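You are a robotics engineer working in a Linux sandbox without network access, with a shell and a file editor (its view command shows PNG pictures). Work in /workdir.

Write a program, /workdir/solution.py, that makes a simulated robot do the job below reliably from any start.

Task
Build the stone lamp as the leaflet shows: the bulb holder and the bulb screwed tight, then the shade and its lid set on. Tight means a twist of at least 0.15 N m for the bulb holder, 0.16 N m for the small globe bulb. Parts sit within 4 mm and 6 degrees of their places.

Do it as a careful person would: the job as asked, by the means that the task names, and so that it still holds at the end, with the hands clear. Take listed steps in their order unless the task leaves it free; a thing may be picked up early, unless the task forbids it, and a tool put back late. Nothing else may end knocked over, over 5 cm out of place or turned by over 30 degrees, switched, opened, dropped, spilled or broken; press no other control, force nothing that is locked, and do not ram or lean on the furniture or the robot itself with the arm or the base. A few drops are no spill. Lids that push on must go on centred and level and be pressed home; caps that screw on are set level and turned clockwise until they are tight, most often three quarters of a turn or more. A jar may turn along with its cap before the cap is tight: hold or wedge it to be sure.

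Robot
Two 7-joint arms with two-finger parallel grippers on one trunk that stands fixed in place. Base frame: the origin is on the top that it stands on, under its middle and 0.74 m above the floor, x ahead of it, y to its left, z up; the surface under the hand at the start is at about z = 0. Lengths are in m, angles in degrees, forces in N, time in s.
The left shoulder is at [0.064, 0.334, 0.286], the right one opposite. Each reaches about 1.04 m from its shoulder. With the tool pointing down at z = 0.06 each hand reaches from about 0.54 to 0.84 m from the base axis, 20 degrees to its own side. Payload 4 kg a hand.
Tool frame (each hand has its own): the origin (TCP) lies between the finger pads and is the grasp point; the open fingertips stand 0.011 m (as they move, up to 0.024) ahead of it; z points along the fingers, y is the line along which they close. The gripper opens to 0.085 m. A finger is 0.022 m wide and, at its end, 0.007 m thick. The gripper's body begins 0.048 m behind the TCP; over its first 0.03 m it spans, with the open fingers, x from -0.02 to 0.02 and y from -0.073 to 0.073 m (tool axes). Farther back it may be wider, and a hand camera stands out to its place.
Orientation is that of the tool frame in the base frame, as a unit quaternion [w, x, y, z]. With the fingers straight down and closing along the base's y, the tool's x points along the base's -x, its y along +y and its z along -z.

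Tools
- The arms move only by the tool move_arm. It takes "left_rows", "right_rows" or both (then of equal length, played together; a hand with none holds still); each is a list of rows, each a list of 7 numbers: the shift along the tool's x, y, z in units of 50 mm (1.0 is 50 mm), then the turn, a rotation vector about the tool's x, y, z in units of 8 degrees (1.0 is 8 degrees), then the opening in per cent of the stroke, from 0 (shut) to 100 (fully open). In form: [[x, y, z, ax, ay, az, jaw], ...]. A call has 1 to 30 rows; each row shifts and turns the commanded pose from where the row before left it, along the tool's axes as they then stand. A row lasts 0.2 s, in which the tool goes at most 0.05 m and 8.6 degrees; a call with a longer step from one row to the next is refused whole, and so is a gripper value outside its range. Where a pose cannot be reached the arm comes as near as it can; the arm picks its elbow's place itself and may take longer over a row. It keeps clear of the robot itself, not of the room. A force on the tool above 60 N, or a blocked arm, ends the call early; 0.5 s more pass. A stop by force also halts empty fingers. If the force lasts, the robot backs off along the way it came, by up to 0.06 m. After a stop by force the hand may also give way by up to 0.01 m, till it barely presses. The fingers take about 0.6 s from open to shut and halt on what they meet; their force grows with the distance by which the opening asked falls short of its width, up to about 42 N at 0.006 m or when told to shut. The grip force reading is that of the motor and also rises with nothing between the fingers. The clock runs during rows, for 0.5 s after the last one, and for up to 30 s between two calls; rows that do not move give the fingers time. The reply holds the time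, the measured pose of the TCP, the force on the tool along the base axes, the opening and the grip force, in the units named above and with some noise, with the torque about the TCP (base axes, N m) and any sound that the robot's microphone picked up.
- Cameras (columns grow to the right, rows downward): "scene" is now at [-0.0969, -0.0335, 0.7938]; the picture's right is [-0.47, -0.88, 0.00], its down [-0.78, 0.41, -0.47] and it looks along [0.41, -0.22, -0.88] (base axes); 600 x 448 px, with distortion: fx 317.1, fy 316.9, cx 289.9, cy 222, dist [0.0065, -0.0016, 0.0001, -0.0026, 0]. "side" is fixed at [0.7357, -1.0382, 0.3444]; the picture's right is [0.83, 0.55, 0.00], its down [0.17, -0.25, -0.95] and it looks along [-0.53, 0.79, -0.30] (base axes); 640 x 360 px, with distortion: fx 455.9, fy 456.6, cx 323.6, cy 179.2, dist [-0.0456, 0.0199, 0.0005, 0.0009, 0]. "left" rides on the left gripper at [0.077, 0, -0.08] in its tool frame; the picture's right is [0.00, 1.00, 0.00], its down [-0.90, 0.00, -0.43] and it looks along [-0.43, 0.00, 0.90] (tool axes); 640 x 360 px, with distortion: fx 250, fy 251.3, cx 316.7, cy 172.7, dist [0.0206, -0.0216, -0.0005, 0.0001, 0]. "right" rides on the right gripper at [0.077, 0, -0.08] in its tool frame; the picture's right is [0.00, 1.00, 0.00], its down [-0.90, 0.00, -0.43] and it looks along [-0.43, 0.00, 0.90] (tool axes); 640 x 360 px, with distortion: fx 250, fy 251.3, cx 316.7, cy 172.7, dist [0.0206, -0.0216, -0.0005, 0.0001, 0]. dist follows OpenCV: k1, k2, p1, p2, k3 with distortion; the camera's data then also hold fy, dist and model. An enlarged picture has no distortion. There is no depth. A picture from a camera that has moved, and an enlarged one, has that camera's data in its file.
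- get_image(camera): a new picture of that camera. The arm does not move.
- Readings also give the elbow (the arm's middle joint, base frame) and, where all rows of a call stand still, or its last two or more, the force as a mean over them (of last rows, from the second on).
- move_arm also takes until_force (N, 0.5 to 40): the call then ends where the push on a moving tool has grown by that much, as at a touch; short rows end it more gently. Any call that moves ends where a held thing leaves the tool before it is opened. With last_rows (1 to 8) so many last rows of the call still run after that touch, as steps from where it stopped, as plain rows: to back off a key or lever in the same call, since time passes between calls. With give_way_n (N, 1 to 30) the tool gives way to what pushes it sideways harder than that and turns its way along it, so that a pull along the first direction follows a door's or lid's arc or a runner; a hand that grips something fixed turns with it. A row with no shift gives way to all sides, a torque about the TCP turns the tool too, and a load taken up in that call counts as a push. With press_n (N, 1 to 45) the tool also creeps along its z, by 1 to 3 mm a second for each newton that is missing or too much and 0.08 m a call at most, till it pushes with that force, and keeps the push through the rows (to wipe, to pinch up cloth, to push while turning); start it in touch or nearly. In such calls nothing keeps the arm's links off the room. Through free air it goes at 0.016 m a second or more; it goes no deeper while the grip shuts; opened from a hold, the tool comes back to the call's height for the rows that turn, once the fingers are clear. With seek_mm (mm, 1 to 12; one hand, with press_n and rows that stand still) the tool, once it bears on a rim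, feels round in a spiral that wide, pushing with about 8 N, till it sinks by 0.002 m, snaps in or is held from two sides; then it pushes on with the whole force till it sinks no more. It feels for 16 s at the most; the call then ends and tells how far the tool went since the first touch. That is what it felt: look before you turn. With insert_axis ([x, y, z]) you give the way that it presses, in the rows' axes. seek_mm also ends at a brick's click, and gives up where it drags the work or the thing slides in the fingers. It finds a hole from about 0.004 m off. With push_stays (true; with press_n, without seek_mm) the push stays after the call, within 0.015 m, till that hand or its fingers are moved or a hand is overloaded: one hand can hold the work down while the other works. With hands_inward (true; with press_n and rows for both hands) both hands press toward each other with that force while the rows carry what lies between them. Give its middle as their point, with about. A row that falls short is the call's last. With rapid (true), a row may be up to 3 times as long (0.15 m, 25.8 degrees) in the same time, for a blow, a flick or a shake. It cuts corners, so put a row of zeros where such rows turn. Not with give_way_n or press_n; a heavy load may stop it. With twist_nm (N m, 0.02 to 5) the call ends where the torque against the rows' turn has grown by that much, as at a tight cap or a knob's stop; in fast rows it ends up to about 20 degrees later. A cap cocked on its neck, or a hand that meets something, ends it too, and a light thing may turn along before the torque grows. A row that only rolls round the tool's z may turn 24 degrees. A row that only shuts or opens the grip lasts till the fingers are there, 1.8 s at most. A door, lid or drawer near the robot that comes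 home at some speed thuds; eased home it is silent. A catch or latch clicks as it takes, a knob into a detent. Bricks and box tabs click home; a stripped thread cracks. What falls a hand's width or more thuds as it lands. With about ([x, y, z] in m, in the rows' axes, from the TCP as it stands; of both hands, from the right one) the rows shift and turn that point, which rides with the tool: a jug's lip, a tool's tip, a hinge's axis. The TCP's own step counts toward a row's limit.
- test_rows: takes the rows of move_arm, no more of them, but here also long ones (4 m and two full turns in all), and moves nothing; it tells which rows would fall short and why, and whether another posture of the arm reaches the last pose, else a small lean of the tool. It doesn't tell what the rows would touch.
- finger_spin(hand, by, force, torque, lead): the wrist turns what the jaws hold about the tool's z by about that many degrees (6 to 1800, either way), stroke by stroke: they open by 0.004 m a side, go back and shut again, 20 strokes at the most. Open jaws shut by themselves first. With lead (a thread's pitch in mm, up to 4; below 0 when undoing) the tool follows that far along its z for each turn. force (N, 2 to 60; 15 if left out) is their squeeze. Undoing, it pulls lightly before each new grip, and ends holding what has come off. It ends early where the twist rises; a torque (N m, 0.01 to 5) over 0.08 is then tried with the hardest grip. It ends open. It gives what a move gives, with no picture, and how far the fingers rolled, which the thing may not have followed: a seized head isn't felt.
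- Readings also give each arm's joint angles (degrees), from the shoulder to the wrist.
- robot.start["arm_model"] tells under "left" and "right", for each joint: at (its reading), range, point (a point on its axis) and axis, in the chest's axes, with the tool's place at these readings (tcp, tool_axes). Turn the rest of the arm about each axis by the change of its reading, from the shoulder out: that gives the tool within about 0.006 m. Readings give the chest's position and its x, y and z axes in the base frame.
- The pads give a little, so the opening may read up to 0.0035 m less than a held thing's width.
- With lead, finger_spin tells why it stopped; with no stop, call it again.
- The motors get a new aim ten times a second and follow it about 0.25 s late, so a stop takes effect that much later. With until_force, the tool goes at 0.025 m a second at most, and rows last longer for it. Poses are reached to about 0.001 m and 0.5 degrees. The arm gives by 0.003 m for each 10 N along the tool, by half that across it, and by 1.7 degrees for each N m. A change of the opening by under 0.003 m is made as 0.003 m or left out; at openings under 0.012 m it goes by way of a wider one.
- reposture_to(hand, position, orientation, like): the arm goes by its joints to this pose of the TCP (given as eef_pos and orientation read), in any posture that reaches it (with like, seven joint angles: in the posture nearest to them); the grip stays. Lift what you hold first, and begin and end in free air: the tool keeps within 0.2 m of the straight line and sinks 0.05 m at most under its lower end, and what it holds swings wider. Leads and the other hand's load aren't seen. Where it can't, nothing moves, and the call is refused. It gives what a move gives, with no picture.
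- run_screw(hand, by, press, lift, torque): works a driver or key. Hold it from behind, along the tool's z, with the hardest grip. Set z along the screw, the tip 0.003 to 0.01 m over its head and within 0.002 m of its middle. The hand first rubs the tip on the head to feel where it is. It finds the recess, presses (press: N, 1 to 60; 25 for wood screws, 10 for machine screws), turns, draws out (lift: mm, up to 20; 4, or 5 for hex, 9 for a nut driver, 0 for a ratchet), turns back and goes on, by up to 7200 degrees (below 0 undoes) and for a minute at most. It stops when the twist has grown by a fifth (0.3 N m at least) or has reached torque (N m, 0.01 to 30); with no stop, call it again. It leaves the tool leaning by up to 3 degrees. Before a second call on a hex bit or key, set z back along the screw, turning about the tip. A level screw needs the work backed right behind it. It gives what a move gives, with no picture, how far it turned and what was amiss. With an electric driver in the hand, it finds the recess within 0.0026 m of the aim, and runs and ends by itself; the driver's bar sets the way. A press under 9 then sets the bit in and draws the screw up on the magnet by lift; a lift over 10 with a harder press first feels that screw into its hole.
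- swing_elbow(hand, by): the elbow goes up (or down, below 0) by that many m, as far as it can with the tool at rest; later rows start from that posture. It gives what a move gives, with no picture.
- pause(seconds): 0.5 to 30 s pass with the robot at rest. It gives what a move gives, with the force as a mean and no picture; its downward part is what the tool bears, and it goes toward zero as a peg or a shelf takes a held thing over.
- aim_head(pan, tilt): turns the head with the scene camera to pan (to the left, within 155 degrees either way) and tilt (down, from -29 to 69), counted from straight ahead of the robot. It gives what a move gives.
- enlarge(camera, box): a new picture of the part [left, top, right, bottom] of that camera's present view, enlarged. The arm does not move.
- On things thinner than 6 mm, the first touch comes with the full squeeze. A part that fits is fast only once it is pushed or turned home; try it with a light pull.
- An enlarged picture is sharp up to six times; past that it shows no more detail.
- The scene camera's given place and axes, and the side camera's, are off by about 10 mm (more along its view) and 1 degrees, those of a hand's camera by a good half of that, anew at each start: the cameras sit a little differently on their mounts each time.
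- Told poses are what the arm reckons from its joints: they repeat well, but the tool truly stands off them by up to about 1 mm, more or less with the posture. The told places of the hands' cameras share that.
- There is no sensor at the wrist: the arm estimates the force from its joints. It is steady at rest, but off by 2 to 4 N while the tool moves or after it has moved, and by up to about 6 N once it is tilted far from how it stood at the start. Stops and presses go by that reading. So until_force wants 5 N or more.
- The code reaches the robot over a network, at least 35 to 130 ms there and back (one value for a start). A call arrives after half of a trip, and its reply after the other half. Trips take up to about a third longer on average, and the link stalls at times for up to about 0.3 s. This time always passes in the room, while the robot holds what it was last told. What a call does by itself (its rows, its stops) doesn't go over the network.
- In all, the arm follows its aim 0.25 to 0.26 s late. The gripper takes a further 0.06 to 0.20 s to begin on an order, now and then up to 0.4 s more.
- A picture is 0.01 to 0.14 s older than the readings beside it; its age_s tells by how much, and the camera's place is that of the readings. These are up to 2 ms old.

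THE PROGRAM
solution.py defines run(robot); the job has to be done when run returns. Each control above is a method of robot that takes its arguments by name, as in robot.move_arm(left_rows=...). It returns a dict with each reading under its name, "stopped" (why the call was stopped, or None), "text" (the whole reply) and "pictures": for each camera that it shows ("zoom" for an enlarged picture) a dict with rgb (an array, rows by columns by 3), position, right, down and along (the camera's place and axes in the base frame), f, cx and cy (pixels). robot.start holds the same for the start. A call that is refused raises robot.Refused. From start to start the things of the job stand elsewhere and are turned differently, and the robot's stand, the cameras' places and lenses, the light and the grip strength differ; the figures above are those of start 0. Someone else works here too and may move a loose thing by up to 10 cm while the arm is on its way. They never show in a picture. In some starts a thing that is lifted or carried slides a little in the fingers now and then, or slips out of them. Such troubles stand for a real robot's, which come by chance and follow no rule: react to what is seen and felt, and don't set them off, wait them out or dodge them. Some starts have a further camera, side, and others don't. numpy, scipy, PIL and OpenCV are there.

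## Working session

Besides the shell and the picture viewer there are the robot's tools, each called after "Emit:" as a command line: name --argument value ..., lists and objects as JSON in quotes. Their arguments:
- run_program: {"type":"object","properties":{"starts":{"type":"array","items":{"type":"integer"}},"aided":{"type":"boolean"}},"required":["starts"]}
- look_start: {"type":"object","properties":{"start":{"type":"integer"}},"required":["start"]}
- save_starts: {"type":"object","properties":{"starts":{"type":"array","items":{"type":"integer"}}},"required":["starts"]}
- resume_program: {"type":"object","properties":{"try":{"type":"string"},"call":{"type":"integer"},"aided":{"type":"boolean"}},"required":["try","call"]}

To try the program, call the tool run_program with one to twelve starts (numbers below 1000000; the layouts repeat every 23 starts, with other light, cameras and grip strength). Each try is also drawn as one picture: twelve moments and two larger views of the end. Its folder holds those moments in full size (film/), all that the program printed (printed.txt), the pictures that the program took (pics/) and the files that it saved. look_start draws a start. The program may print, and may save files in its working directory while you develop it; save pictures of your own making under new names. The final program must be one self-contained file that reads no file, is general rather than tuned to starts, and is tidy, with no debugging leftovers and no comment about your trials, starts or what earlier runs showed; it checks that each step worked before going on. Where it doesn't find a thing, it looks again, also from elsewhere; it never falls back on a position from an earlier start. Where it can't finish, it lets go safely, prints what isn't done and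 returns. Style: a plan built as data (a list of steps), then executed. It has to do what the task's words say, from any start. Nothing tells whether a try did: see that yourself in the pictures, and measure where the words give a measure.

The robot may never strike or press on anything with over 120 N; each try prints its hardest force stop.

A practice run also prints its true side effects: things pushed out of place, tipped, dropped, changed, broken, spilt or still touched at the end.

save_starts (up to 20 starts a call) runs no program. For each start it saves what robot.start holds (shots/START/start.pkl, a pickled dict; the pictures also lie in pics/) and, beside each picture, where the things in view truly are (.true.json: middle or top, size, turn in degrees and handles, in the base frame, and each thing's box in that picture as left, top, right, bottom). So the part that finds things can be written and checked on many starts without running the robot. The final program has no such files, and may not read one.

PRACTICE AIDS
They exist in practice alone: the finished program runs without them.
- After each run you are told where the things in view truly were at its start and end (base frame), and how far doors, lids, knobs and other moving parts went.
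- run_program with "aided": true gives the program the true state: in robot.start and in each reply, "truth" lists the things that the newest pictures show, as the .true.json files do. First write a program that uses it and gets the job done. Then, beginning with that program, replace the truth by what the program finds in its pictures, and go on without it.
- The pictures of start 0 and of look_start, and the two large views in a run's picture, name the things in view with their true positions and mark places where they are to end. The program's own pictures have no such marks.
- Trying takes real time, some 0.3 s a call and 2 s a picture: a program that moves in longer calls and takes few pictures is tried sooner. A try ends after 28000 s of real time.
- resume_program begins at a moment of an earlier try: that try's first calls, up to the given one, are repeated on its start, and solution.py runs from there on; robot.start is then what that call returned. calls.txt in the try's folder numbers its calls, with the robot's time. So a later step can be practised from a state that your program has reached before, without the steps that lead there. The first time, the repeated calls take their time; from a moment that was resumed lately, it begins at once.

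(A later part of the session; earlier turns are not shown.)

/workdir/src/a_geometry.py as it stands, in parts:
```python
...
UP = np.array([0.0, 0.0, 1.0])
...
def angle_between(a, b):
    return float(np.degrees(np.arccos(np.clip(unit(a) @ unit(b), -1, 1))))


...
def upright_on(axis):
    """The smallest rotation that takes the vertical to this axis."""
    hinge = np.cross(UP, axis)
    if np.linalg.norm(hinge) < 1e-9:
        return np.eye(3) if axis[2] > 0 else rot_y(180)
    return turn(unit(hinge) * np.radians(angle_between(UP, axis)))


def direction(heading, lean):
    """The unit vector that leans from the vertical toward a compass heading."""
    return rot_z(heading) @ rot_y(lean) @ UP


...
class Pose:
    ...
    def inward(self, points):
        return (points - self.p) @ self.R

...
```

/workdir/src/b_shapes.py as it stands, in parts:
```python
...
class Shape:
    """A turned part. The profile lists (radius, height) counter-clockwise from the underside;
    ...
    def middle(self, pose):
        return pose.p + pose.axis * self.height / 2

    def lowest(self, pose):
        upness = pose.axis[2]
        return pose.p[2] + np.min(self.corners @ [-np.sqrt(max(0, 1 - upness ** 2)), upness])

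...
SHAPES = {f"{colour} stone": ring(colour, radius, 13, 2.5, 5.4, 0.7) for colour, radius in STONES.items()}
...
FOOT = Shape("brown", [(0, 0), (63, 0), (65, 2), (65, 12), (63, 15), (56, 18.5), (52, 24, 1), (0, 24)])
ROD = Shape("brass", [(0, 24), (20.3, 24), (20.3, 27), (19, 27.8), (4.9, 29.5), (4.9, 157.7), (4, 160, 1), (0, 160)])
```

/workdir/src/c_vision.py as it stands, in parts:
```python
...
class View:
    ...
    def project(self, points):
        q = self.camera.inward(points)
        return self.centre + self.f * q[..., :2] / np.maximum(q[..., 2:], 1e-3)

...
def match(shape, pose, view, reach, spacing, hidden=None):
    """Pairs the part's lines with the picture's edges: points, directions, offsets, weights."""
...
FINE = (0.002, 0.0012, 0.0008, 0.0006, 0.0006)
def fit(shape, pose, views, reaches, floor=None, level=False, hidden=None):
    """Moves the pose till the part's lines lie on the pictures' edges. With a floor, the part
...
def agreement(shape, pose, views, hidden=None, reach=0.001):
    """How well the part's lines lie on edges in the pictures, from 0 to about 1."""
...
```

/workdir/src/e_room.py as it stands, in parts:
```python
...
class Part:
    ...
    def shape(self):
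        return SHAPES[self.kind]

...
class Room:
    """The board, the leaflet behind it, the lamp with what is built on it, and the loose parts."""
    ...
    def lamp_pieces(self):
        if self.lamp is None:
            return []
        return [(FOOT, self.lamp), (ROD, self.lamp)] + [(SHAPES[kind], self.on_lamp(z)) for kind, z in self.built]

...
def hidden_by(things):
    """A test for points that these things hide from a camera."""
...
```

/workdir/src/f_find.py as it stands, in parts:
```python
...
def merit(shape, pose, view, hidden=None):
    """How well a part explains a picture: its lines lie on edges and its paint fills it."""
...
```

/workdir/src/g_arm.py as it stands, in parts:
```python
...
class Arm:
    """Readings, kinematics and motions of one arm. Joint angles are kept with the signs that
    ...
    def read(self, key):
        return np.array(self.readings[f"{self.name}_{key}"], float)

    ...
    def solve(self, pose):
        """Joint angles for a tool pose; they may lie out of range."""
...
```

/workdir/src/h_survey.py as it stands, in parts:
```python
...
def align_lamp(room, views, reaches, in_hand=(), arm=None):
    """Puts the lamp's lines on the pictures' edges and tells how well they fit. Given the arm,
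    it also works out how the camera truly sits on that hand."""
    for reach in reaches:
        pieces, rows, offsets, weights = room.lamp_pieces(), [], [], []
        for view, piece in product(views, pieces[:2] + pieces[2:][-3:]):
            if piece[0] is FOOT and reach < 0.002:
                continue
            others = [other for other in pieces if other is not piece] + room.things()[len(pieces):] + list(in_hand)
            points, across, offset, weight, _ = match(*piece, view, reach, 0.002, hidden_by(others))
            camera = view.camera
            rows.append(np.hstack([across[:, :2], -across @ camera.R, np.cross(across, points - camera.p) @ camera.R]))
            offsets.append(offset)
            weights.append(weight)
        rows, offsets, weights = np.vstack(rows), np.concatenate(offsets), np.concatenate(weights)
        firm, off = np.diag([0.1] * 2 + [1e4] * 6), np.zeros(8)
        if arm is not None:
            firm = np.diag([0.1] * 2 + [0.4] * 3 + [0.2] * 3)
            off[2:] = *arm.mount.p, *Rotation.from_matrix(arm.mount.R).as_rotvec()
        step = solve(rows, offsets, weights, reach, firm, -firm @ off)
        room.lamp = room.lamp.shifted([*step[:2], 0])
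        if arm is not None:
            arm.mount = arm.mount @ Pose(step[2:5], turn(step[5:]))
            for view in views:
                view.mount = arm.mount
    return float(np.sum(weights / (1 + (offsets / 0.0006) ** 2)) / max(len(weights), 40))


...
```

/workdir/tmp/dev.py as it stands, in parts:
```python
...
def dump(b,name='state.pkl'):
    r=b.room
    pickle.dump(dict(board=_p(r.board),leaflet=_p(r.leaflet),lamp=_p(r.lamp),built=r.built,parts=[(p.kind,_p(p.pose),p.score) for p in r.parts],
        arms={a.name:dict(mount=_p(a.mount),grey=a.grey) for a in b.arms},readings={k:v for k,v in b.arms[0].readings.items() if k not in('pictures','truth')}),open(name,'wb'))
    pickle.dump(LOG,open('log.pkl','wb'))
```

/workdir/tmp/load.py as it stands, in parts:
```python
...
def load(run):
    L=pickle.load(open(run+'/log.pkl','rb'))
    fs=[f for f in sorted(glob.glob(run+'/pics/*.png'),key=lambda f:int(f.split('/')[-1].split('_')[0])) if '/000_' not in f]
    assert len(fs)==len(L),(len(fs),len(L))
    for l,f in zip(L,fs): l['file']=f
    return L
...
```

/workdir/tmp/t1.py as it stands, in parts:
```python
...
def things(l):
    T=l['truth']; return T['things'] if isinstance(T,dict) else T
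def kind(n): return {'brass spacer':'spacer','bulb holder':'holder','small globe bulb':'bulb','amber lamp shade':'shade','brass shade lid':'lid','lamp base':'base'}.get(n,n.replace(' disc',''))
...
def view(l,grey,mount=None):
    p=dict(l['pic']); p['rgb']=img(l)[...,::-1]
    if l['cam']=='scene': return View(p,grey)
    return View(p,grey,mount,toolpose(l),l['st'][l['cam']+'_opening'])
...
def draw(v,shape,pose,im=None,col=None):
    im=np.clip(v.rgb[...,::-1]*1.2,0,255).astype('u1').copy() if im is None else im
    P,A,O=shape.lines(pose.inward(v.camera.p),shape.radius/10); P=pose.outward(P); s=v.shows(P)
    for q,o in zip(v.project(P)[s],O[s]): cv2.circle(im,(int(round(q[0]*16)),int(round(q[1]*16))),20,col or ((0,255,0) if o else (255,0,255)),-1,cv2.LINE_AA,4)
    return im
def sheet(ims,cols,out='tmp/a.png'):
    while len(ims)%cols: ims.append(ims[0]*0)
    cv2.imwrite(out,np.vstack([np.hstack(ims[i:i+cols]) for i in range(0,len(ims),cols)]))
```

Emit:
run_program --starts '[0,2,3,6,8]' --aided true

```text
start 0: the program ran to its end; ended at 149 s after 113 calls; force stops 0; side effects: none; picture: runs/019_start0/film.png
truly, at the start (base frame, m): green stone disc middle [0.409, -0.009, 0.019], turned -180.0 degrees; brass spacer middle [0.458, -0.504, 0.017], turned -87.0 degrees; red stone disc middle [0.304, 0.035, 0.019], turned -160.0 degrees; brass spacer middle [0.417, -0.529, 0.017], turned 83.0 degrees; blue stone disc middle [0.28, -0.363, 0.019], turned -167.0 degrees; brass spacer middle [0.501, -0.466, 0.017], turned -122.0 degrees; yellow stone disc middle [0.322, 0.14, 0.007], turned -10.0 degrees; brass spacer middle [0.398, -0.421, 0.017], turned 121.0 degrees; purple stone disc middle [0.475, -0.084, 0.019], turned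 -130.0 degrees; brass spacer middle [0.358, -0.632, 0.005], turned 119.0 degrees; white stone disc middle [0.239, -0.046, 0.014], turned 131.0 degrees; amber lamp shade middle [0.375, -0.344, 0.051], turned 177.0 degrees; brass shade lid middle [0.503, -0.595, 0.026], turned -30.0 degrees; bulb holder middle [0.302, -0.454, 0.03], turned 170.0 degrees; small globe bulb middle [0.431, -0.6, 0.025], turned -3.0 degrees; lamp leaflet middle [0.627, -0.03, 0.133], turned -90.0 degrees
truly, at the end (base frame, m): green stone disc middle [0.409, -0.009, 0.019], turned -180.0 degrees; brass spacer middle [0.458, -0.504, 0.017], turned -87.0 degrees; red stone disc middle [0.304, 0.035, 0.019], turned -160.0 degrees; brass spacer middle [0.417, -0.529, 0.017], turned 83.0 degrees; blue stone disc middle [0.28, -0.363, 0.019], turned -167.0 degrees; brass spacer middle [0.501, -0.466, 0.017], turned -122.0 degrees; yellow stone disc middle [0.322, 0.14, 0.007], turned -10.0 degrees; brass spacer middle [0.398, -0.421, 0.017], turned 121.0 degrees; purple stone disc middle [0.475, -0.084, 0.019], turned -130.0 degrees; brass spacer middle [0.358, -0.632, 0.005], turned 119.0 degrees; white stone disc middle [0.239, -0.046, 0.014], turned 131.0 degrees; amber lamp shade middle [0.375, -0.344, 0.051], turned 177.0 degrees; brass shade lid middle [0.503, -0.595, 0.026], turned -30.0 degrees; bulb holder middle [0.302, -0.454, 0.03], turned 170.0 degrees; small globe bulb middle [0.431, -0.6, 0.025], turned -3.0 degrees; grey project board middle [0.38, -0.25, 0.014], turned -90.0 degrees
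left [ 2.2  4.6 -3.1] [0.48 0.37 0.4 ] [ 0.3446 -0.2144  0.012 ] 36.4 20
right [ 0.6  1.7 -2.5] [0.04 0.27 0.07] [ 0.3452 -0.2148  0.012 ] 67.1 38
[ 0.3816 -0.2457  0.    ]

start 2: the program ran to its end; ended at 171 s after 122 calls; force stops 0; side effects: none; picture: runs/019_start2/film.png
truly, at the start (base frame, m): green stone disc middle [0.38, 0.431, 0.019], turned -167.0 degrees; brass spacer middle [0.357, 0.072, 0.017], turned -112.0 degrees; red stone disc middle [0.227, 0.635, 0.013], turned 173.0 degrees; brass spacer middle [0.275, 0.163, 0.017], turned -165.0 degrees; blue stone disc middle [0.16, 0.456, 0.019], turned -177.0 degrees; brass spacer middle [0.357, 0.009, 0.017], turned 91.0 degrees; yellow stone disc middle [0.361, 0.584, 0.019], turned -95.0 degrees; brass spacer middle [0.392, 0.177, 0.017], turned -49.0 degrees; purple stone disc middle [0.386, 0.293, 0.019], turned -9.0 degrees; brass spacer middle [0.352, 0.233, 0.017], turned 121.0 degrees; white stone disc middle [0.141, 0.566, 0.015], turned -153.0 degrees; amber lamp shade middle [0.286, -0.152, 0.039], turned -168.0 degrees; brass shade lid middle [0.287, 0.064, 0.026], turned 89.0 degrees; bulb holder middle [0.2, 0.074, 0.03], turned 105.0 degrees; small globe bulb middle [0.226, -0.029, 0.031], turned 48.0 degrees; lamp leaflet middle [0.527, 0.47, 0.133], turned -90.0 degrees
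truly, at the end (base frame, m): green stone disc middle [0.38, 0.431, 0.019], turned -167.0 degrees; brass spacer middle [0.357, 0.072, 0.017], turned -112.0 degrees; red stone disc middle [0.227, 0.635, 0.013], turned 173.0 degrees; brass spacer middle [0.275, 0.163, 0.017], turned -165.0 degrees; blue stone disc middle [0.16, 0.456, 0.019], turned -177.0 degrees; brass spacer middle [0.357, 0.009, 0.017], turned 91.0 degrees; yellow stone disc middle [0.361, 0.584, 0.019], turned -95.0 degrees; brass spacer middle [0.392, 0.177, 0.017], turned -49.0 degrees; purple stone disc middle [0.386, 0.293, 0.019], turned -9.0 degrees; brass spacer middle [0.352, 0.233, 0.017], turned 121.0 degrees; white stone disc middle [0.141, 0.566, 0.015], turned -153.0 degrees; amber lamp shade middle [0.286, -0.152, 0.039], turned -168.0 degrees; brass shade lid middle [0.287, 0.064, 0.026], turned 89.0 degrees; bulb holder middle [0.2, 0.074, 0.03], turned 105.0 degrees; small globe bulb middle [0.226, -0.029, 0.031], turned 48.0 degrees; grey project board middle [0.28, 0.25, 0.014], turned -90.0 degrees
left [-0.8 -1.2  1.6] [ 0.06 -0.57 -0.07] [0.2438 0.2852 0.012 ] 35.7 20
right [-4.3  2.3 -4.5] [-0.08  0.07 -0.18] [0.2451 0.2843 0.012 ] 68.9 38
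[0.28   0.2456 0.    ]

start 3: the program ran to its end; ended at 163 s after 120 calls; force stops 0; side effects: none; picture: runs/019_start3/film.png
truly, at the start (base frame, m): green stone disc middle [0.325, 0.291, 0.019], turned -180.0 degrees; brass spacer middle [0.396, -0.234, 0.017], turned -140.0 degrees; red stone disc middle [0.167, 0.424, 0.014], turned -164.0 degrees; brass spacer middle [0.379, -0.338, 0.005], turned -26.0 degrees; blue stone disc middle [0.263, 0.391, 0.019], turned 131.0 degrees; brass spacer middle [0.226, -0.197, 0.017], turned -67.0 degrees; yellow stone disc middle [0.359, 0.362, 0.019], turned -90.0 degrees; brass spacer middle [0.418, 0.02, 0.011], turned -35.0 degrees; purple stone disc middle [0.392, 0.243, 0.019], turned -100.0 degrees; brass spacer middle [0.251, -0.017, 0.017], turned 34.0 degrees; white stone disc middle [0.202, 0.322, 0.019], turned -82.0 degrees; amber lamp shade middle [0.317, -0.261, 0.051], turned -142.0 degrees; brass shade lid middle [0.219, -0.332, 0.02], turned 84.0 degrees; bulb holder middle [0.371, 0.122, 0.03], turned 103.0 degrees; small globe bulb middle [0.229, -0.061, 0.025], turned 132.0 degrees; lamp leaflet middle [0.527, 0.27, 0.133], turned -90.0 degrees
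truly, at the end (base frame, m): green stone disc middle [0.325, 0.291, 0.019], turned -180.0 degrees; brass spacer middle [0.396, -0.234, 0.017], turned -140.0 degrees; red stone disc middle [0.167, 0.424, 0.014], turned -164.0 degrees; brass spacer middle [0.379, -0.338, 0.005], turned -26.0 degrees; blue stone disc middle [0.263, 0.391, 0.019], turned 131.0 degrees; brass spacer middle [0.226, -0.197, 0.017], turned -67.0 degrees; yellow stone disc middle [0.359, 0.362, 0.019], turned -90.0 degrees; brass spacer middle [0.418, 0.02, 0.011], turned -35.0 degrees; purple stone disc middle [0.392, 0.243, 0.019], turned -100.0 degrees; brass spacer middle [0.251, -0.017, 0.017], turned 34.0 degrees; white stone disc middle [0.202, 0.322, 0.019], turned -82.0 degrees; amber lamp shade middle [0.317, -0.261, 0.051], turned -142.0 degrees; brass shade lid middle [0.219, -0.332, 0.02], turned 84.0 degrees; bulb holder middle [0.371, 0.122, 0.03], turned 103.0 degrees; small globe bulb middle [0.229, -0.061, 0.025], turned 132.0 degrees; grey project board middle [0.28, 0.05, 0.014], turned -90.0 degrees
left [-2.1  4.2  5.8] [-0.02  0.24  0.11] [0.2458 0.0854 0.012 ] 35.1 20
right [ 3.2 -1.5 -3. ] [ 0.47 -0.02  0.38] [0.2446 0.0853 0.012 ] 66.3 38
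[0.2792 0.0505 0.    ]

start 6: the program ran to its end; ended at 155 s after 120 calls; force stops 0; side effects: none; picture: runs/019_start6/film.png
truly, at the start (base frame, m): green stone disc middle [0.336, 0.351, 0.019], turned -173.0 degrees; brass spacer middle [0.267, -0.22, 0.017], turned 154.0 degrees; red stone disc middle [0.219, 0.266, 0.019], turned -48.0 degrees; brass spacer middle [0.407, -0.059, 0.017], turned 109.0 degrees; blue stone disc middle [0.178, 0.163, 0.019], turned 34.0 degrees; brass spacer middle [0.388, -0.294, 0.017], turned -114.0 degrees; yellow stone disc middle [0.241, 0.37, 0.015], turned 25.0 degrees; brass spacer middle [0.238, -0.06, 0.017], turned 69.0 degrees; purple stone disc middle [0.386, 0.048, 0.019], turned -78.0 degrees; brass spacer middle [0.42, -0.101, 0.011], turned 90.0 degrees; white stone disc middle [0.152, 0.364, 0.016], turned -25.0 degrees; amber lamp shade middle [0.376, -0.389, 0.045], turned -80.0 degrees; brass shade lid middle [0.396, -0.196, 0.026], turned -57.0 degrees; bulb holder middle [0.186, -0.15, 0.03], turned 151.0 degrees; small globe bulb middle [0.285, -0.351, 0.025], turned -114.0 degrees; lamp leaflet middle [0.524, 0.205, 0.133], turned -90.0 degrees
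truly, at the end (base frame, m): green stone disc middle [0.336, 0.351, 0.019], turned -173.0 degrees; brass spacer middle [0.267, -0.22, 0.017], turned 154.0 degrees; red stone disc middle [0.219, 0.266, 0.019], turned -48.0 degrees; brass spacer middle [0.407, -0.059, 0.017], turned 109.0 degrees; blue stone disc middle [0.178, 0.163, 0.019], turned 34.0 degrees; brass spacer middle [0.388, -0.294, 0.017], turned -114.0 degrees; yellow stone disc middle [0.241, 0.37, 0.015], turned 25.0 degrees; brass spacer middle [0.238, -0.06, 0.017], turned 69.0 degrees; purple stone disc middle [0.386, 0.048, 0.019], turned -78.0 degrees; brass spacer middle [0.42, -0.101, 0.011], turned 90.0 degrees; white stone disc middle [0.152, 0.364, 0.016], turned -25.0 degrees; amber lamp shade middle [0.376, -0.389, 0.045], turned -80.0 degrees; brass shade lid middle [0.396, -0.196, 0.026], turned -57.0 degrees; bulb holder middle [0.186, -0.15, 0.03], turned 151.0 degrees; small globe bulb middle [0.285, -0.351, 0.025], turned -114.0 degrees; lamp leaflet middle [0.524, 0.205, 0.133], turned -90.0 degrees
left [1.  3.3 0.4] [ 0.11  0.12 -0.44] [0.2458 0.034  0.012 ] 34.5 20
right [  2.2  -1.8 -18.4] [ 0.08  0.04 -0.28] [0.2448 0.0358 0.012 ] 68.5 38
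[ 0.2812 -0.0029  0.    ]

start 8: the program ran to its end; ended at 175 s after 121 calls; force stops 0; side effects: none; picture: runs/019_start8/film.png
truly, at the start (base frame, m): green stone disc middle [0.364, -0.192, 0.019], turned 59.0 degrees; brass spacer middle [0.329, -0.545, 0.017], turned 26.0 degrees; red stone disc middle [0.28, 0.133, 0.013], turned -123.0 degrees; brass spacer middle [0.287, -0.545, 0.017], turned -151.0 degrees; blue stone disc middle [0.183, -0.008, 0.019], turned 105.0 degrees; brass spacer middle [0.22, -0.36, 0.017], turned -100.0 degrees; yellow stone disc middle [0.358, 0.129, 0.013], turned 175.0 degrees; brass spacer middle [0.249, -0.638, 0.005], turned 134.0 degrees; purple stone disc middle [0.229, -0.106, 0.019], turned -73.0 degrees; brass spacer middle [0.325, -0.373, 0.017], turned -128.0 degrees; white stone disc middle [0.085, -0.014, 0.007], turned 40.0 degrees; amber lamp shade middle [0.394, -0.652, 0.039], turned 84.0 degrees; brass shade lid middle [0.337, -0.478, 0.026], turned 179.0 degrees; bulb holder middle [0.199, -0.48, 0.03], turned -173.0 degrees; small globe bulb middle [0.398, -0.415, 0.026], turned -56.0 degrees; lamp leaflet middle [0.529, -0.03, 0.133], turned -90.0 degrees
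truly, at the end (base frame, m): green stone disc middle [0.364, -0.192, 0.019], turned 59.0 degrees; brass spacer middle [0.329, -0.545, 0.017], turned 26.0 degrees; red stone disc middle [0.28, 0.133, 0.013], turned -123.0 degrees; brass spacer middle [0.287, -0.545, 0.017], turned -151.0 degrees; blue stone disc middle [0.183, -0.008, 0.019], turned 105.0 degrees; brass spacer middle [0.22, -0.36, 0.017], turned -100.0 degrees; yellow stone disc middle [0.358, 0.129, 0.013], turned 175.0 degrees; brass spacer middle [0.249, -0.638, 0.005], turned 134.0 degrees; purple stone disc middle [0.229, -0.106, 0.019], turned -73.0 degrees; brass spacer middle [0.325, -0.373, 0.017], turned -128.0 degrees; white stone disc middle [0.085, -0.014, 0.007], turned 40.0 degrees; amber lamp shade middle [0.335, -0.661, 0.039], turned 84.0 degrees; brass shade lid middle [0.337, -0.478, 0.026], turned 179.0 degrees; bulb holder middle [0.199, -0.48, 0.03], turned -173.0 degrees; small globe bulb middle [0.398, -0.415, 0.026], turned -56.0 degrees; grey project board middle [0.28, -0.25, 0.014], turned -90.0 degrees
left [-2.4 -1.1  9.4] [ 0.38  0.09 -0.43] [ 0.2455 -0.2142  0.012 ] 38.1 20
right [-0.8  0.4  8.9] [ 0.21 -0.18 -0.41] [ 0.2445 -0.2147  0.012 ] 71.4 38
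[ 0.2814 -0.2487  0.    ]
```

```bash
cd /workdir && cat >> tmp/t1.py <<'E'
import pickle
def U(x): return None if x is None else Pose(*x)
def state(run,name='state.pkl'):
    S=pickle.load(open(f'{run}/{name}','rb')); room=Room(); room.board,room.leaflet,room.lamp=U(S['board']),U(S['leaflet']),U(S['lamp'])
    room.built=S['built']; room.parts=[Part(k,U(p),s) for k,p,s in S['parts']]
    arms=[Arm(None,S['readings'],room,n) for n in ('left','right')]; arms[0].other,arms[1].other=arms[::-1]
    for a in arms: a.mount=U(S['arms'][a.name]['mount']); a.grey=S['arms'][a.name]['grey']
    return room,{a.name:a for a in arms}
def av(l,arms): return view(l,arms[l['cam']].grey,arms[l['cam']].mount)
def sq(im,n): 
    s=n/max(im.shape[:2]); o=np.zeros((n,n,3),'u1'); r=cv2.resize(im,None,fx=s,fy=s,interpolation=cv2.INTER_AREA)[:n,:n]; o[:r.shape[0],:r.shape[1]]=r; return o
E
cat > tmp/t9.py <<'E'
exec(open('tmp/t1.py').read())
run=sys.argv[1]; L=load(run); room,arms=state(run); ims=[]
print({(l['shape'],round(l['box'][2]-l['box'][0])) for l in L[:20]})
for l in L:
    if l['tag']=='cal' and l['cam']==sys.argv[2]:
        v=av(l,arms); im=None
        for s,p in room.lamp_pieces(): im=draw(v,s,p,im)
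        ims.append(sq(im,300))
sheet(ims,6)
E
python tmp/t9.py runs/019_start6 right
```

```text
{((358, 640, 3), 214), ((358, 640, 3), 191), ((358, 640, 3), 69), ((358, 640, 3), 68), ((358, 640, 3), 640), ((358, 640, 3), 74), ((358, 640, 3), 215), ((358, 640, 3), 64), ((358, 640, 3), 144), ((358, 640, 3), 73), ((358, 640, 3), 182)}
```

View /workdir/tmp/a.png

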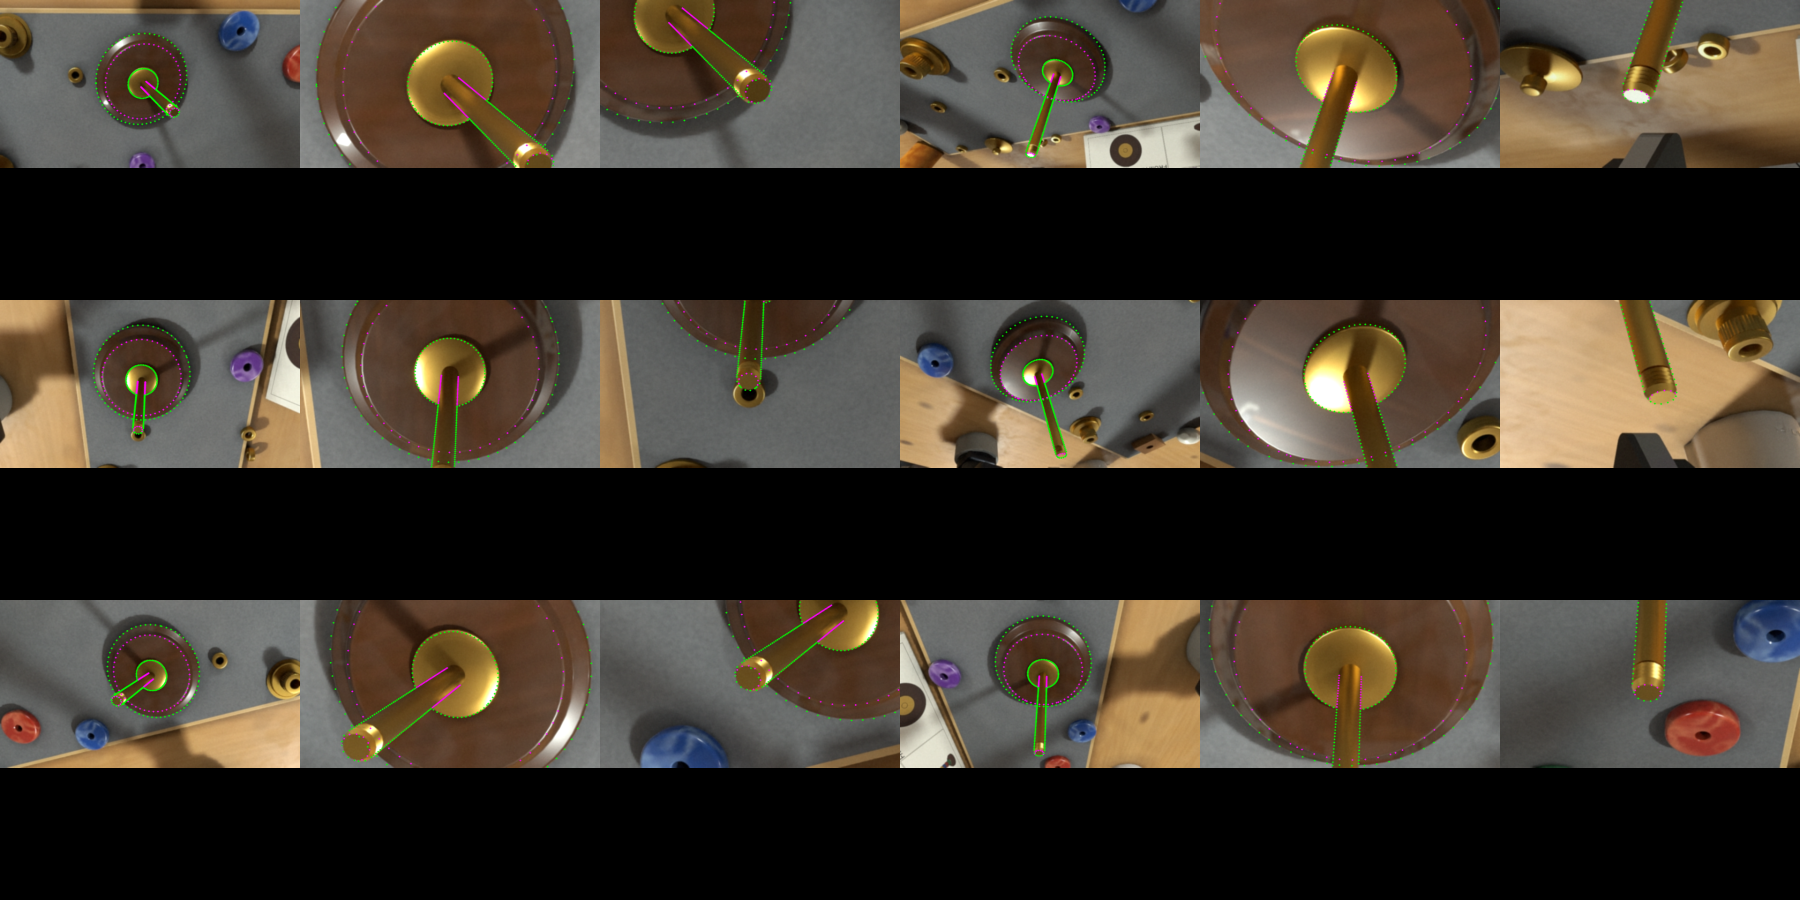

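```bash
cd /workdir && cat >> tmp/t1.py <<'E'
def suggest(shape,obs,reach=.001,name=''):
    """obs: list of (pose, view, hidden). prints per-corner corrections"""
    n=len(shape.corners); A=[];B=[];W=[]
    for pose,v,hid in obs:
        P,X,o,w,_=match(shape,pose,v,reach,shape.radius/14,hid)
        if not len(P): continue
        q=pose.inward(P); x=X@pose.R; r=np.hypot(q[:,0],q[:,1]); rz=np.column_stack([r,q[:,2]]); J=np.column_stack([(x[:,:2]*q[:,:2]).sum(1)/r,x[:,2]])
        t=np.clip(((rz[:,None]-shape.corners)*shape.sides).sum(2)/(shape.sides**2).sum(1),0,1)
        d=np.linalg.norm(rz[:,None]-shape.corners-t[...,None]*shape.sides,axis=2); i=d.argmin(1); t=t[np.arange(len(i)),i]
        a=np.zeros((len(i),n,2)); a[np.arange(len(i)),i]+=(1-t)[:,None]*J; a[np.arange(len(i)),(i+1)%n]+=t[:,None]*J
        A.append(a.reshape(len(i),-1));B.append(o);W.append(w)
    A,B,W=np.vstack(A),np.concatenate(B),np.concatenate(W)
    st=solve(A,B,W,reach,np.eye(2*n)*1.0,np.zeros(2*n)).reshape(n,2); cnt=np.linalg.norm(A.reshape(len(A),n,2),axis=2)
    print(name,' '.join(f"({c[0]*1e3:.1f}{s[0]*1e3:+.1f},{c[1]*1e3:.1f}{s[1]*1e3:+.1f})n{int(k.sum())}q{(k*W).sum()/max(k.sum(),1):.2f}" for c,s,k in zip(shape.corners,st,cnt.T) if k.sum()>20))
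RUNS=['runs/018_start4']+[f'runs/019_start{s}' for s in (0,2,3,6,8)]
E
cat > tmp/t10.py <<'E'
exec(open('tmp/t1.py').read())
obs=[]; out={}
for run in RUNS:
    L=load(run); room,arms=state(run)
    for h,a in arms.items():
        V=[av(l,arms) for l in L if l['tag']=='cal' and l['cam']==h]; m0=a.mount
        sc=align_lamp(room,V,(.002,.0015,.0012,.001,.001,.001),arm=a); out[run,h]=(a.mount.p,a.mount.R)
        per=[]; lamp=room.lamp
        for i in range(0,len(V),3):
            align_lamp(room,V[i+1:i+3],(.0015,.001)); per.append(np.linalg.norm(room.lamp.p-lamp.p)*1e3); obs+=[(room.lamp,v,None) for v in V[i+1:i+3]]; room.lamp=lamp
        print(run[-6:],h,(a.mount.p*1000).round(1),Rotation.from_matrix(a.mount.R).as_rotvec(degrees=True).round(2),(lamp.p[:2]*1e3).round(1),round(sc,2),np.round(per,1))
        for v in V: v.cache={}
suggest(ROD,obs,.001); suggest(FOOT,[(p,v,hidden_by([(ROD,p)])) for p,v,_ in obs[::2]],.002)
pickle.dump(out,open('tmp/mounts.pkl','wb'))
E
python tmp/t10.py
```

```text
start4 left [-3.1 -3.7  0.8] [-0.05 -0.25 -0.14] [244.8 284.5] 0.38 [0.4 0.2 0.1 0.4 0.1 0.2]
start4 right [ 0.1  0.2 -1.8] [ 0.26  0.27 -0.54] [244.9 285.6] 0.35 [0.2 0.1 0.  0.8 0.8 0.4]
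start0 left [ 2.2  4.6 -3. ] [0.46 0.37 0.4 ] [ 344.6 -214.4] 0.41 [0.1 0.2 0.3 0.3 0.2 0.2]
start0 right [ 0.6  1.7 -2.4] [0.04 0.27 0.07] [ 345.2 -214.8] 0.37 [0.2 0.  0.2 0.1 0.2 0.2]
start2 left [-0.9 -1.3  1.6] [ 0.05 -0.55 -0.05] [243.8 285.2] 0.38 [0.2 0.6 0.2 0.4 0.3 0.7]
start2 right [-4.4  2.4 -4.5] [-0.05  0.07 -0.17] [245.1 284.4] 0.38 [0.2 0.7 0.  0.2 0.2 0.8]
start3 left [-2.1  4.2  5.8] [-0.02  0.24  0.11] [245.8  85.4] 0.44 [0.1 0.2 0.2 0.2 0.2 0.5]
start3 right [ 3.1 -1.5 -3. ] [0.48 0.   0.37] [244.6  85.3] 0.36 [0.4 0.8 0.1 0.1 0.2 0.1]
start6 left [1.  3.4 0.4] [ 0.13  0.12 -0.45] [245.8  34. ] 0.36 [0.2 0.1 0.1 0.2 0.3 0.1]
start6 right [  2.1  -1.7 -18.4] [ 0.11  0.05 -0.29] [244.8  35.8] 0.36 [0.5 0.2 0.5 0.1 0.4 0. ]
start8 left [-2.3 -1.1  9.3] [ 0.39  0.08 -0.43] [ 245.5 -214.2] 0.41 [0.2 0.3 0.3 0.5 0.4 0.3]
start8 right [-0.8  0.4  8.9] [ 0.2  -0.19 -0.41] [ 244.5 -214.7] 0.41 [0.1 0.1 0.4 0.4 0.2 0. ]
 (20.3+0.4,24.0+0.9)n3310q0.67 (20.3+0.5,27.0-0.8)n4083q0.60 (4.9+0.0,29.5+0.0)n8337q0.38 (4.9+0.0,157.7-0.6)n8603q0.47 (4.0-0.1,160.0-0.1)n1461q0.49
 (65.0-0.4,2.0+0.3)n282q0.89 (65.0-0.3,12.0+0.0)n1851q0.89 (63.0+0.1,15.0-0.4)n431q0.91 (56.0-0.5,18.5-0.4)n29q0.37 (52.0+0.0,24.0-1.0)n3007q0.37
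```

```bash
cd /workdir && python - <<'E'
s=open('src/b_shapes.py').read()
s=s[:s.index('FOOT = ')]+'''FOOT = Shape("brown", [(0, 0), (63, 0), (64.7, 2), (64.7, 12), (63, 14.6), (55.5, 18), (52, 23, 1), (0, 23)])
ROD = Shape("brass", [(0, 23), (20, 23), (20.8, 24.6), (20.8, 26.2), (19, 27.4), (4.9, 29.5), (4.9, 157.2), (3.9, 160, 1),
                      (0, 160)])


'''
open('src/b_shapes.py','w').write(s)
s=open('src/h_survey.py').read()
s=s.replace("firm = np.diag([0.1] * 2 + [0.4] * 3 + [0.2] * 3)","firm = np.diag([0.1, 0.1, 0.4, 0.4, 0.1, 0.2, 0.2, 0.2])")
open('src/h_survey.py','w').write(s)
E
python tmp/t10.py | tail -2
cat > tmp/t11.py <<'E'
exec(open('tmp/t1.py').read())
import collections,os
M=pickle.load(open('tmp/mounts.pkl','rb')); obs=collections.defaultdict(list); ims=[]; want=sys.argv[1].split(',')
GT=pickle.load(open('tmp/gt.pkl','rb')) if os.path.exists('tmp/gt.pkl') else {}
for run in RUNS:
    L=load(run); room,arms=state(run)
    for h,a in arms.items(): a.mount=U(M[run,h])
    G=collections.defaultdict(list)
    for l in L:
        if l['tag'].startswith('near') and any(w in l['tag'] for w in want):
            v=av(l,arms); T=[t for t in things(l) if t['name']==l['tag'][5:]]
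            if not T: continue
            t=min(T,key=lambda t:np.linalg.norm(v.project(np.array(t['centre']))-[320,180]))
            if np.linalg.norm(v.project(np.array(t['centre']))-[320,180])<60: G[t['name'],tuple(t['centre']),t['tilt']].append(v)
    for (name,c,tilt),V in G.items():
        k=kind(name); S=SHAPES[k]; best=[]
        starts=[U(GT[run,name,c])] if (run,name,c) in GT else [Pose(np.array(c)-a*S.height/2,upright_on(a)) for a in ([UP] if tilt<3 else [direction(h,tilt) for h in range(0,360,30)])]
        for p in starts:
            p=fit(S,p,V,(.004,.0025,.0015),None,tilt<3); best.append((agreement(S,p,V,None,.002),p))
        p=fit(S,max(best,key=lambda b:b[0])[1],V,FINE,None,tilt<3); GT[run,name,c]=(p.p,p.R)
        own=[fit(S,p,[v],FINE) for v in V]
        print(run[-6:],k,len(V),'tilt',tilt,round(p.tilt,1),((S.middle(p)-c)*1e3).round(1),'single',[f"{np.linalg.norm(S.middle(o)-S.middle(p))*1e3:.1f}/{angle_between(o.axis,p.axis):.0f}" for o in own],[round(merit(S,p,v),2) for v in V])
        obs[k]+=[(fit(S,p,[v],FINE[1:3],S.lowest(p),True),v,None) for v in V]; ims+=[sq(draw(v,S,p)[:,141:499],300) for v in V]
        for v in V: v.cache={}
for k in obs: suggest(SHAPES[k],obs[k],.001,k)
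pickle.dump(GT,open('tmp/gt.pkl','wb'))
sheet(ims[:int(sys.argv[2])],6)
E
python tmp/t11.py globe,holder 36
```

```text
 (20.0+0.1,23.0-0.2)n529q0.58 (20.8+0.2,24.6+0.3)n2721q0.70 (20.8+0.2,26.2-0.1)n4079q0.62 (4.9+0.0,29.5+0.0)n8052q0.38 (4.9+0.0,157.2-0.2)n8339q0.46 (3.9+0.0,160.0-0.2)n1460q0.50
 (64.7-0.2,2.0+0.4)n288q0.89 (64.7+0.0,12.0+0.1)n1838q0.89 (63.0+0.5,14.6-0.4)n454q0.91 (55.5-0.1,18.0-0.1)n34q0.38 (52.0+0.1,23.0-0.3)n3039q0.37
start4 holder 3 tilt 0 0.0 [-0.4  0.8 -0.6] single ['1.6/0', '0.1/1', '2.6/1'] [0.31, 0.36, 0.3]
start4 bulb 3 tilt 0 0.0 [-0.3  0.   1.1] single ['3.5/4', '4.1/3', '5.2/2'] [0.67, 0.42, 0.38]
start0 holder 3 tilt 0 0.0 [ 0.4  0.3 -0.4] single ['1.4/0', '1.3/0', '2.8/1'] [0.33, 0.3, 0.26]
start0 bulb 3 tilt 75 74.6 [-0.1 -1.1  0.2] single ['0.8/1', '0.4/8', '3.9/4'] [0.41, 0.33, 0.41]
start2 holder 3 tilt 0 0.0 [ 0.2 -0.6 -0. ] single ['2.2/0', '2.9/0', '2.6/1'] [0.29, 0.29, 0.32]
start2 bulb 3 tilt 98 99.1 [0.9 1.  0.1] single ['0.8/6', '3.7/2', '5.8/12'] [0.44, 0.46, 0.42]
start3 holder 3 tilt 0 0.0 [ 0.9  0.5 -0.5] single ['1.5/0', '2.1/1', '2.2/1'] [0.37, 0.4, 0.35]
start3 bulb 3 tilt 75 76.8 [ 0.3 -0.9  0.7] single ['0.9/4', '4.8/2', '4.0/1'] [0.41, 0.42, 0.38]
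start6 holder 3 tilt 0 0.0 [-0.3  0.8 -0.4] single ['2.4/0', '2.3/0', '3.5/2'] [0.3, 0.35, 0.28]
start6 bulb 3 tilt 75 74.9 [0.4 1.9 0.9] single ['0.6/2', '0.7/7', '5.0/7'] [0.43, 0.38, 0.47]
start8 holder 3 tilt 0 0.0 [-0.8  0.3 -0.7] single ['1.2/0', '1.7/0', '2.5/1'] [0.38, 0.35, 0.3]
start8 bulb 3 tilt 75 77.3 [-1.4  1.8  0. ] single ['3.7/0', '5.6/5', '3.5/1'] [0.5, 0.45, 0.5]
holder (5.3-0.0,0.0-0.0)n89q0.29 (29.5-0.4,0.0+0.2)n453q0.72 (29.5-0.1,3.0-0.1)n1337q0.62 (25.2-0.3,3.0-0.0)n35q0.36 (25.2-0.4,9.5-0.5)n1179q0.39 (23.8-0.4,11.0-0.4)n21q0.54 (13.6-0.3,11.0+0.0)n35q0.37 (14.0+0.2,19.0+0.0)n105q0.40 (14.0-0.3,31.0-0.0)n302q0.43 (13.6-0.2,35.4-0.1)n245q0.58 (12.6+0.2,36.4-0.3)n665q0.43 (7.0-0.0,36.4-0.1)n359q0.44 (5.8+0.2,35.2-0.3)n281q0.38
bulb (2.5-0.0,0.0-0.0)n110q0.34 (5.2-0.0,2.8-0.2)n277q0.40 (5.2-0.1,15.0+0.0)n199q0.50 (11.3+0.3,19.0+0.3)n389q0.63 (11.5+0.5,28.0+0.3)n206q0.53 (16.3+0.2,35.0+0.5)n441q0.77 (16.3+0.2,47.0+0.4)n627q0.73 (8.0+0.3,56.5-0.2)n399q0.77 (0.0-0.0,58.0-0.0)n35q0.72
```

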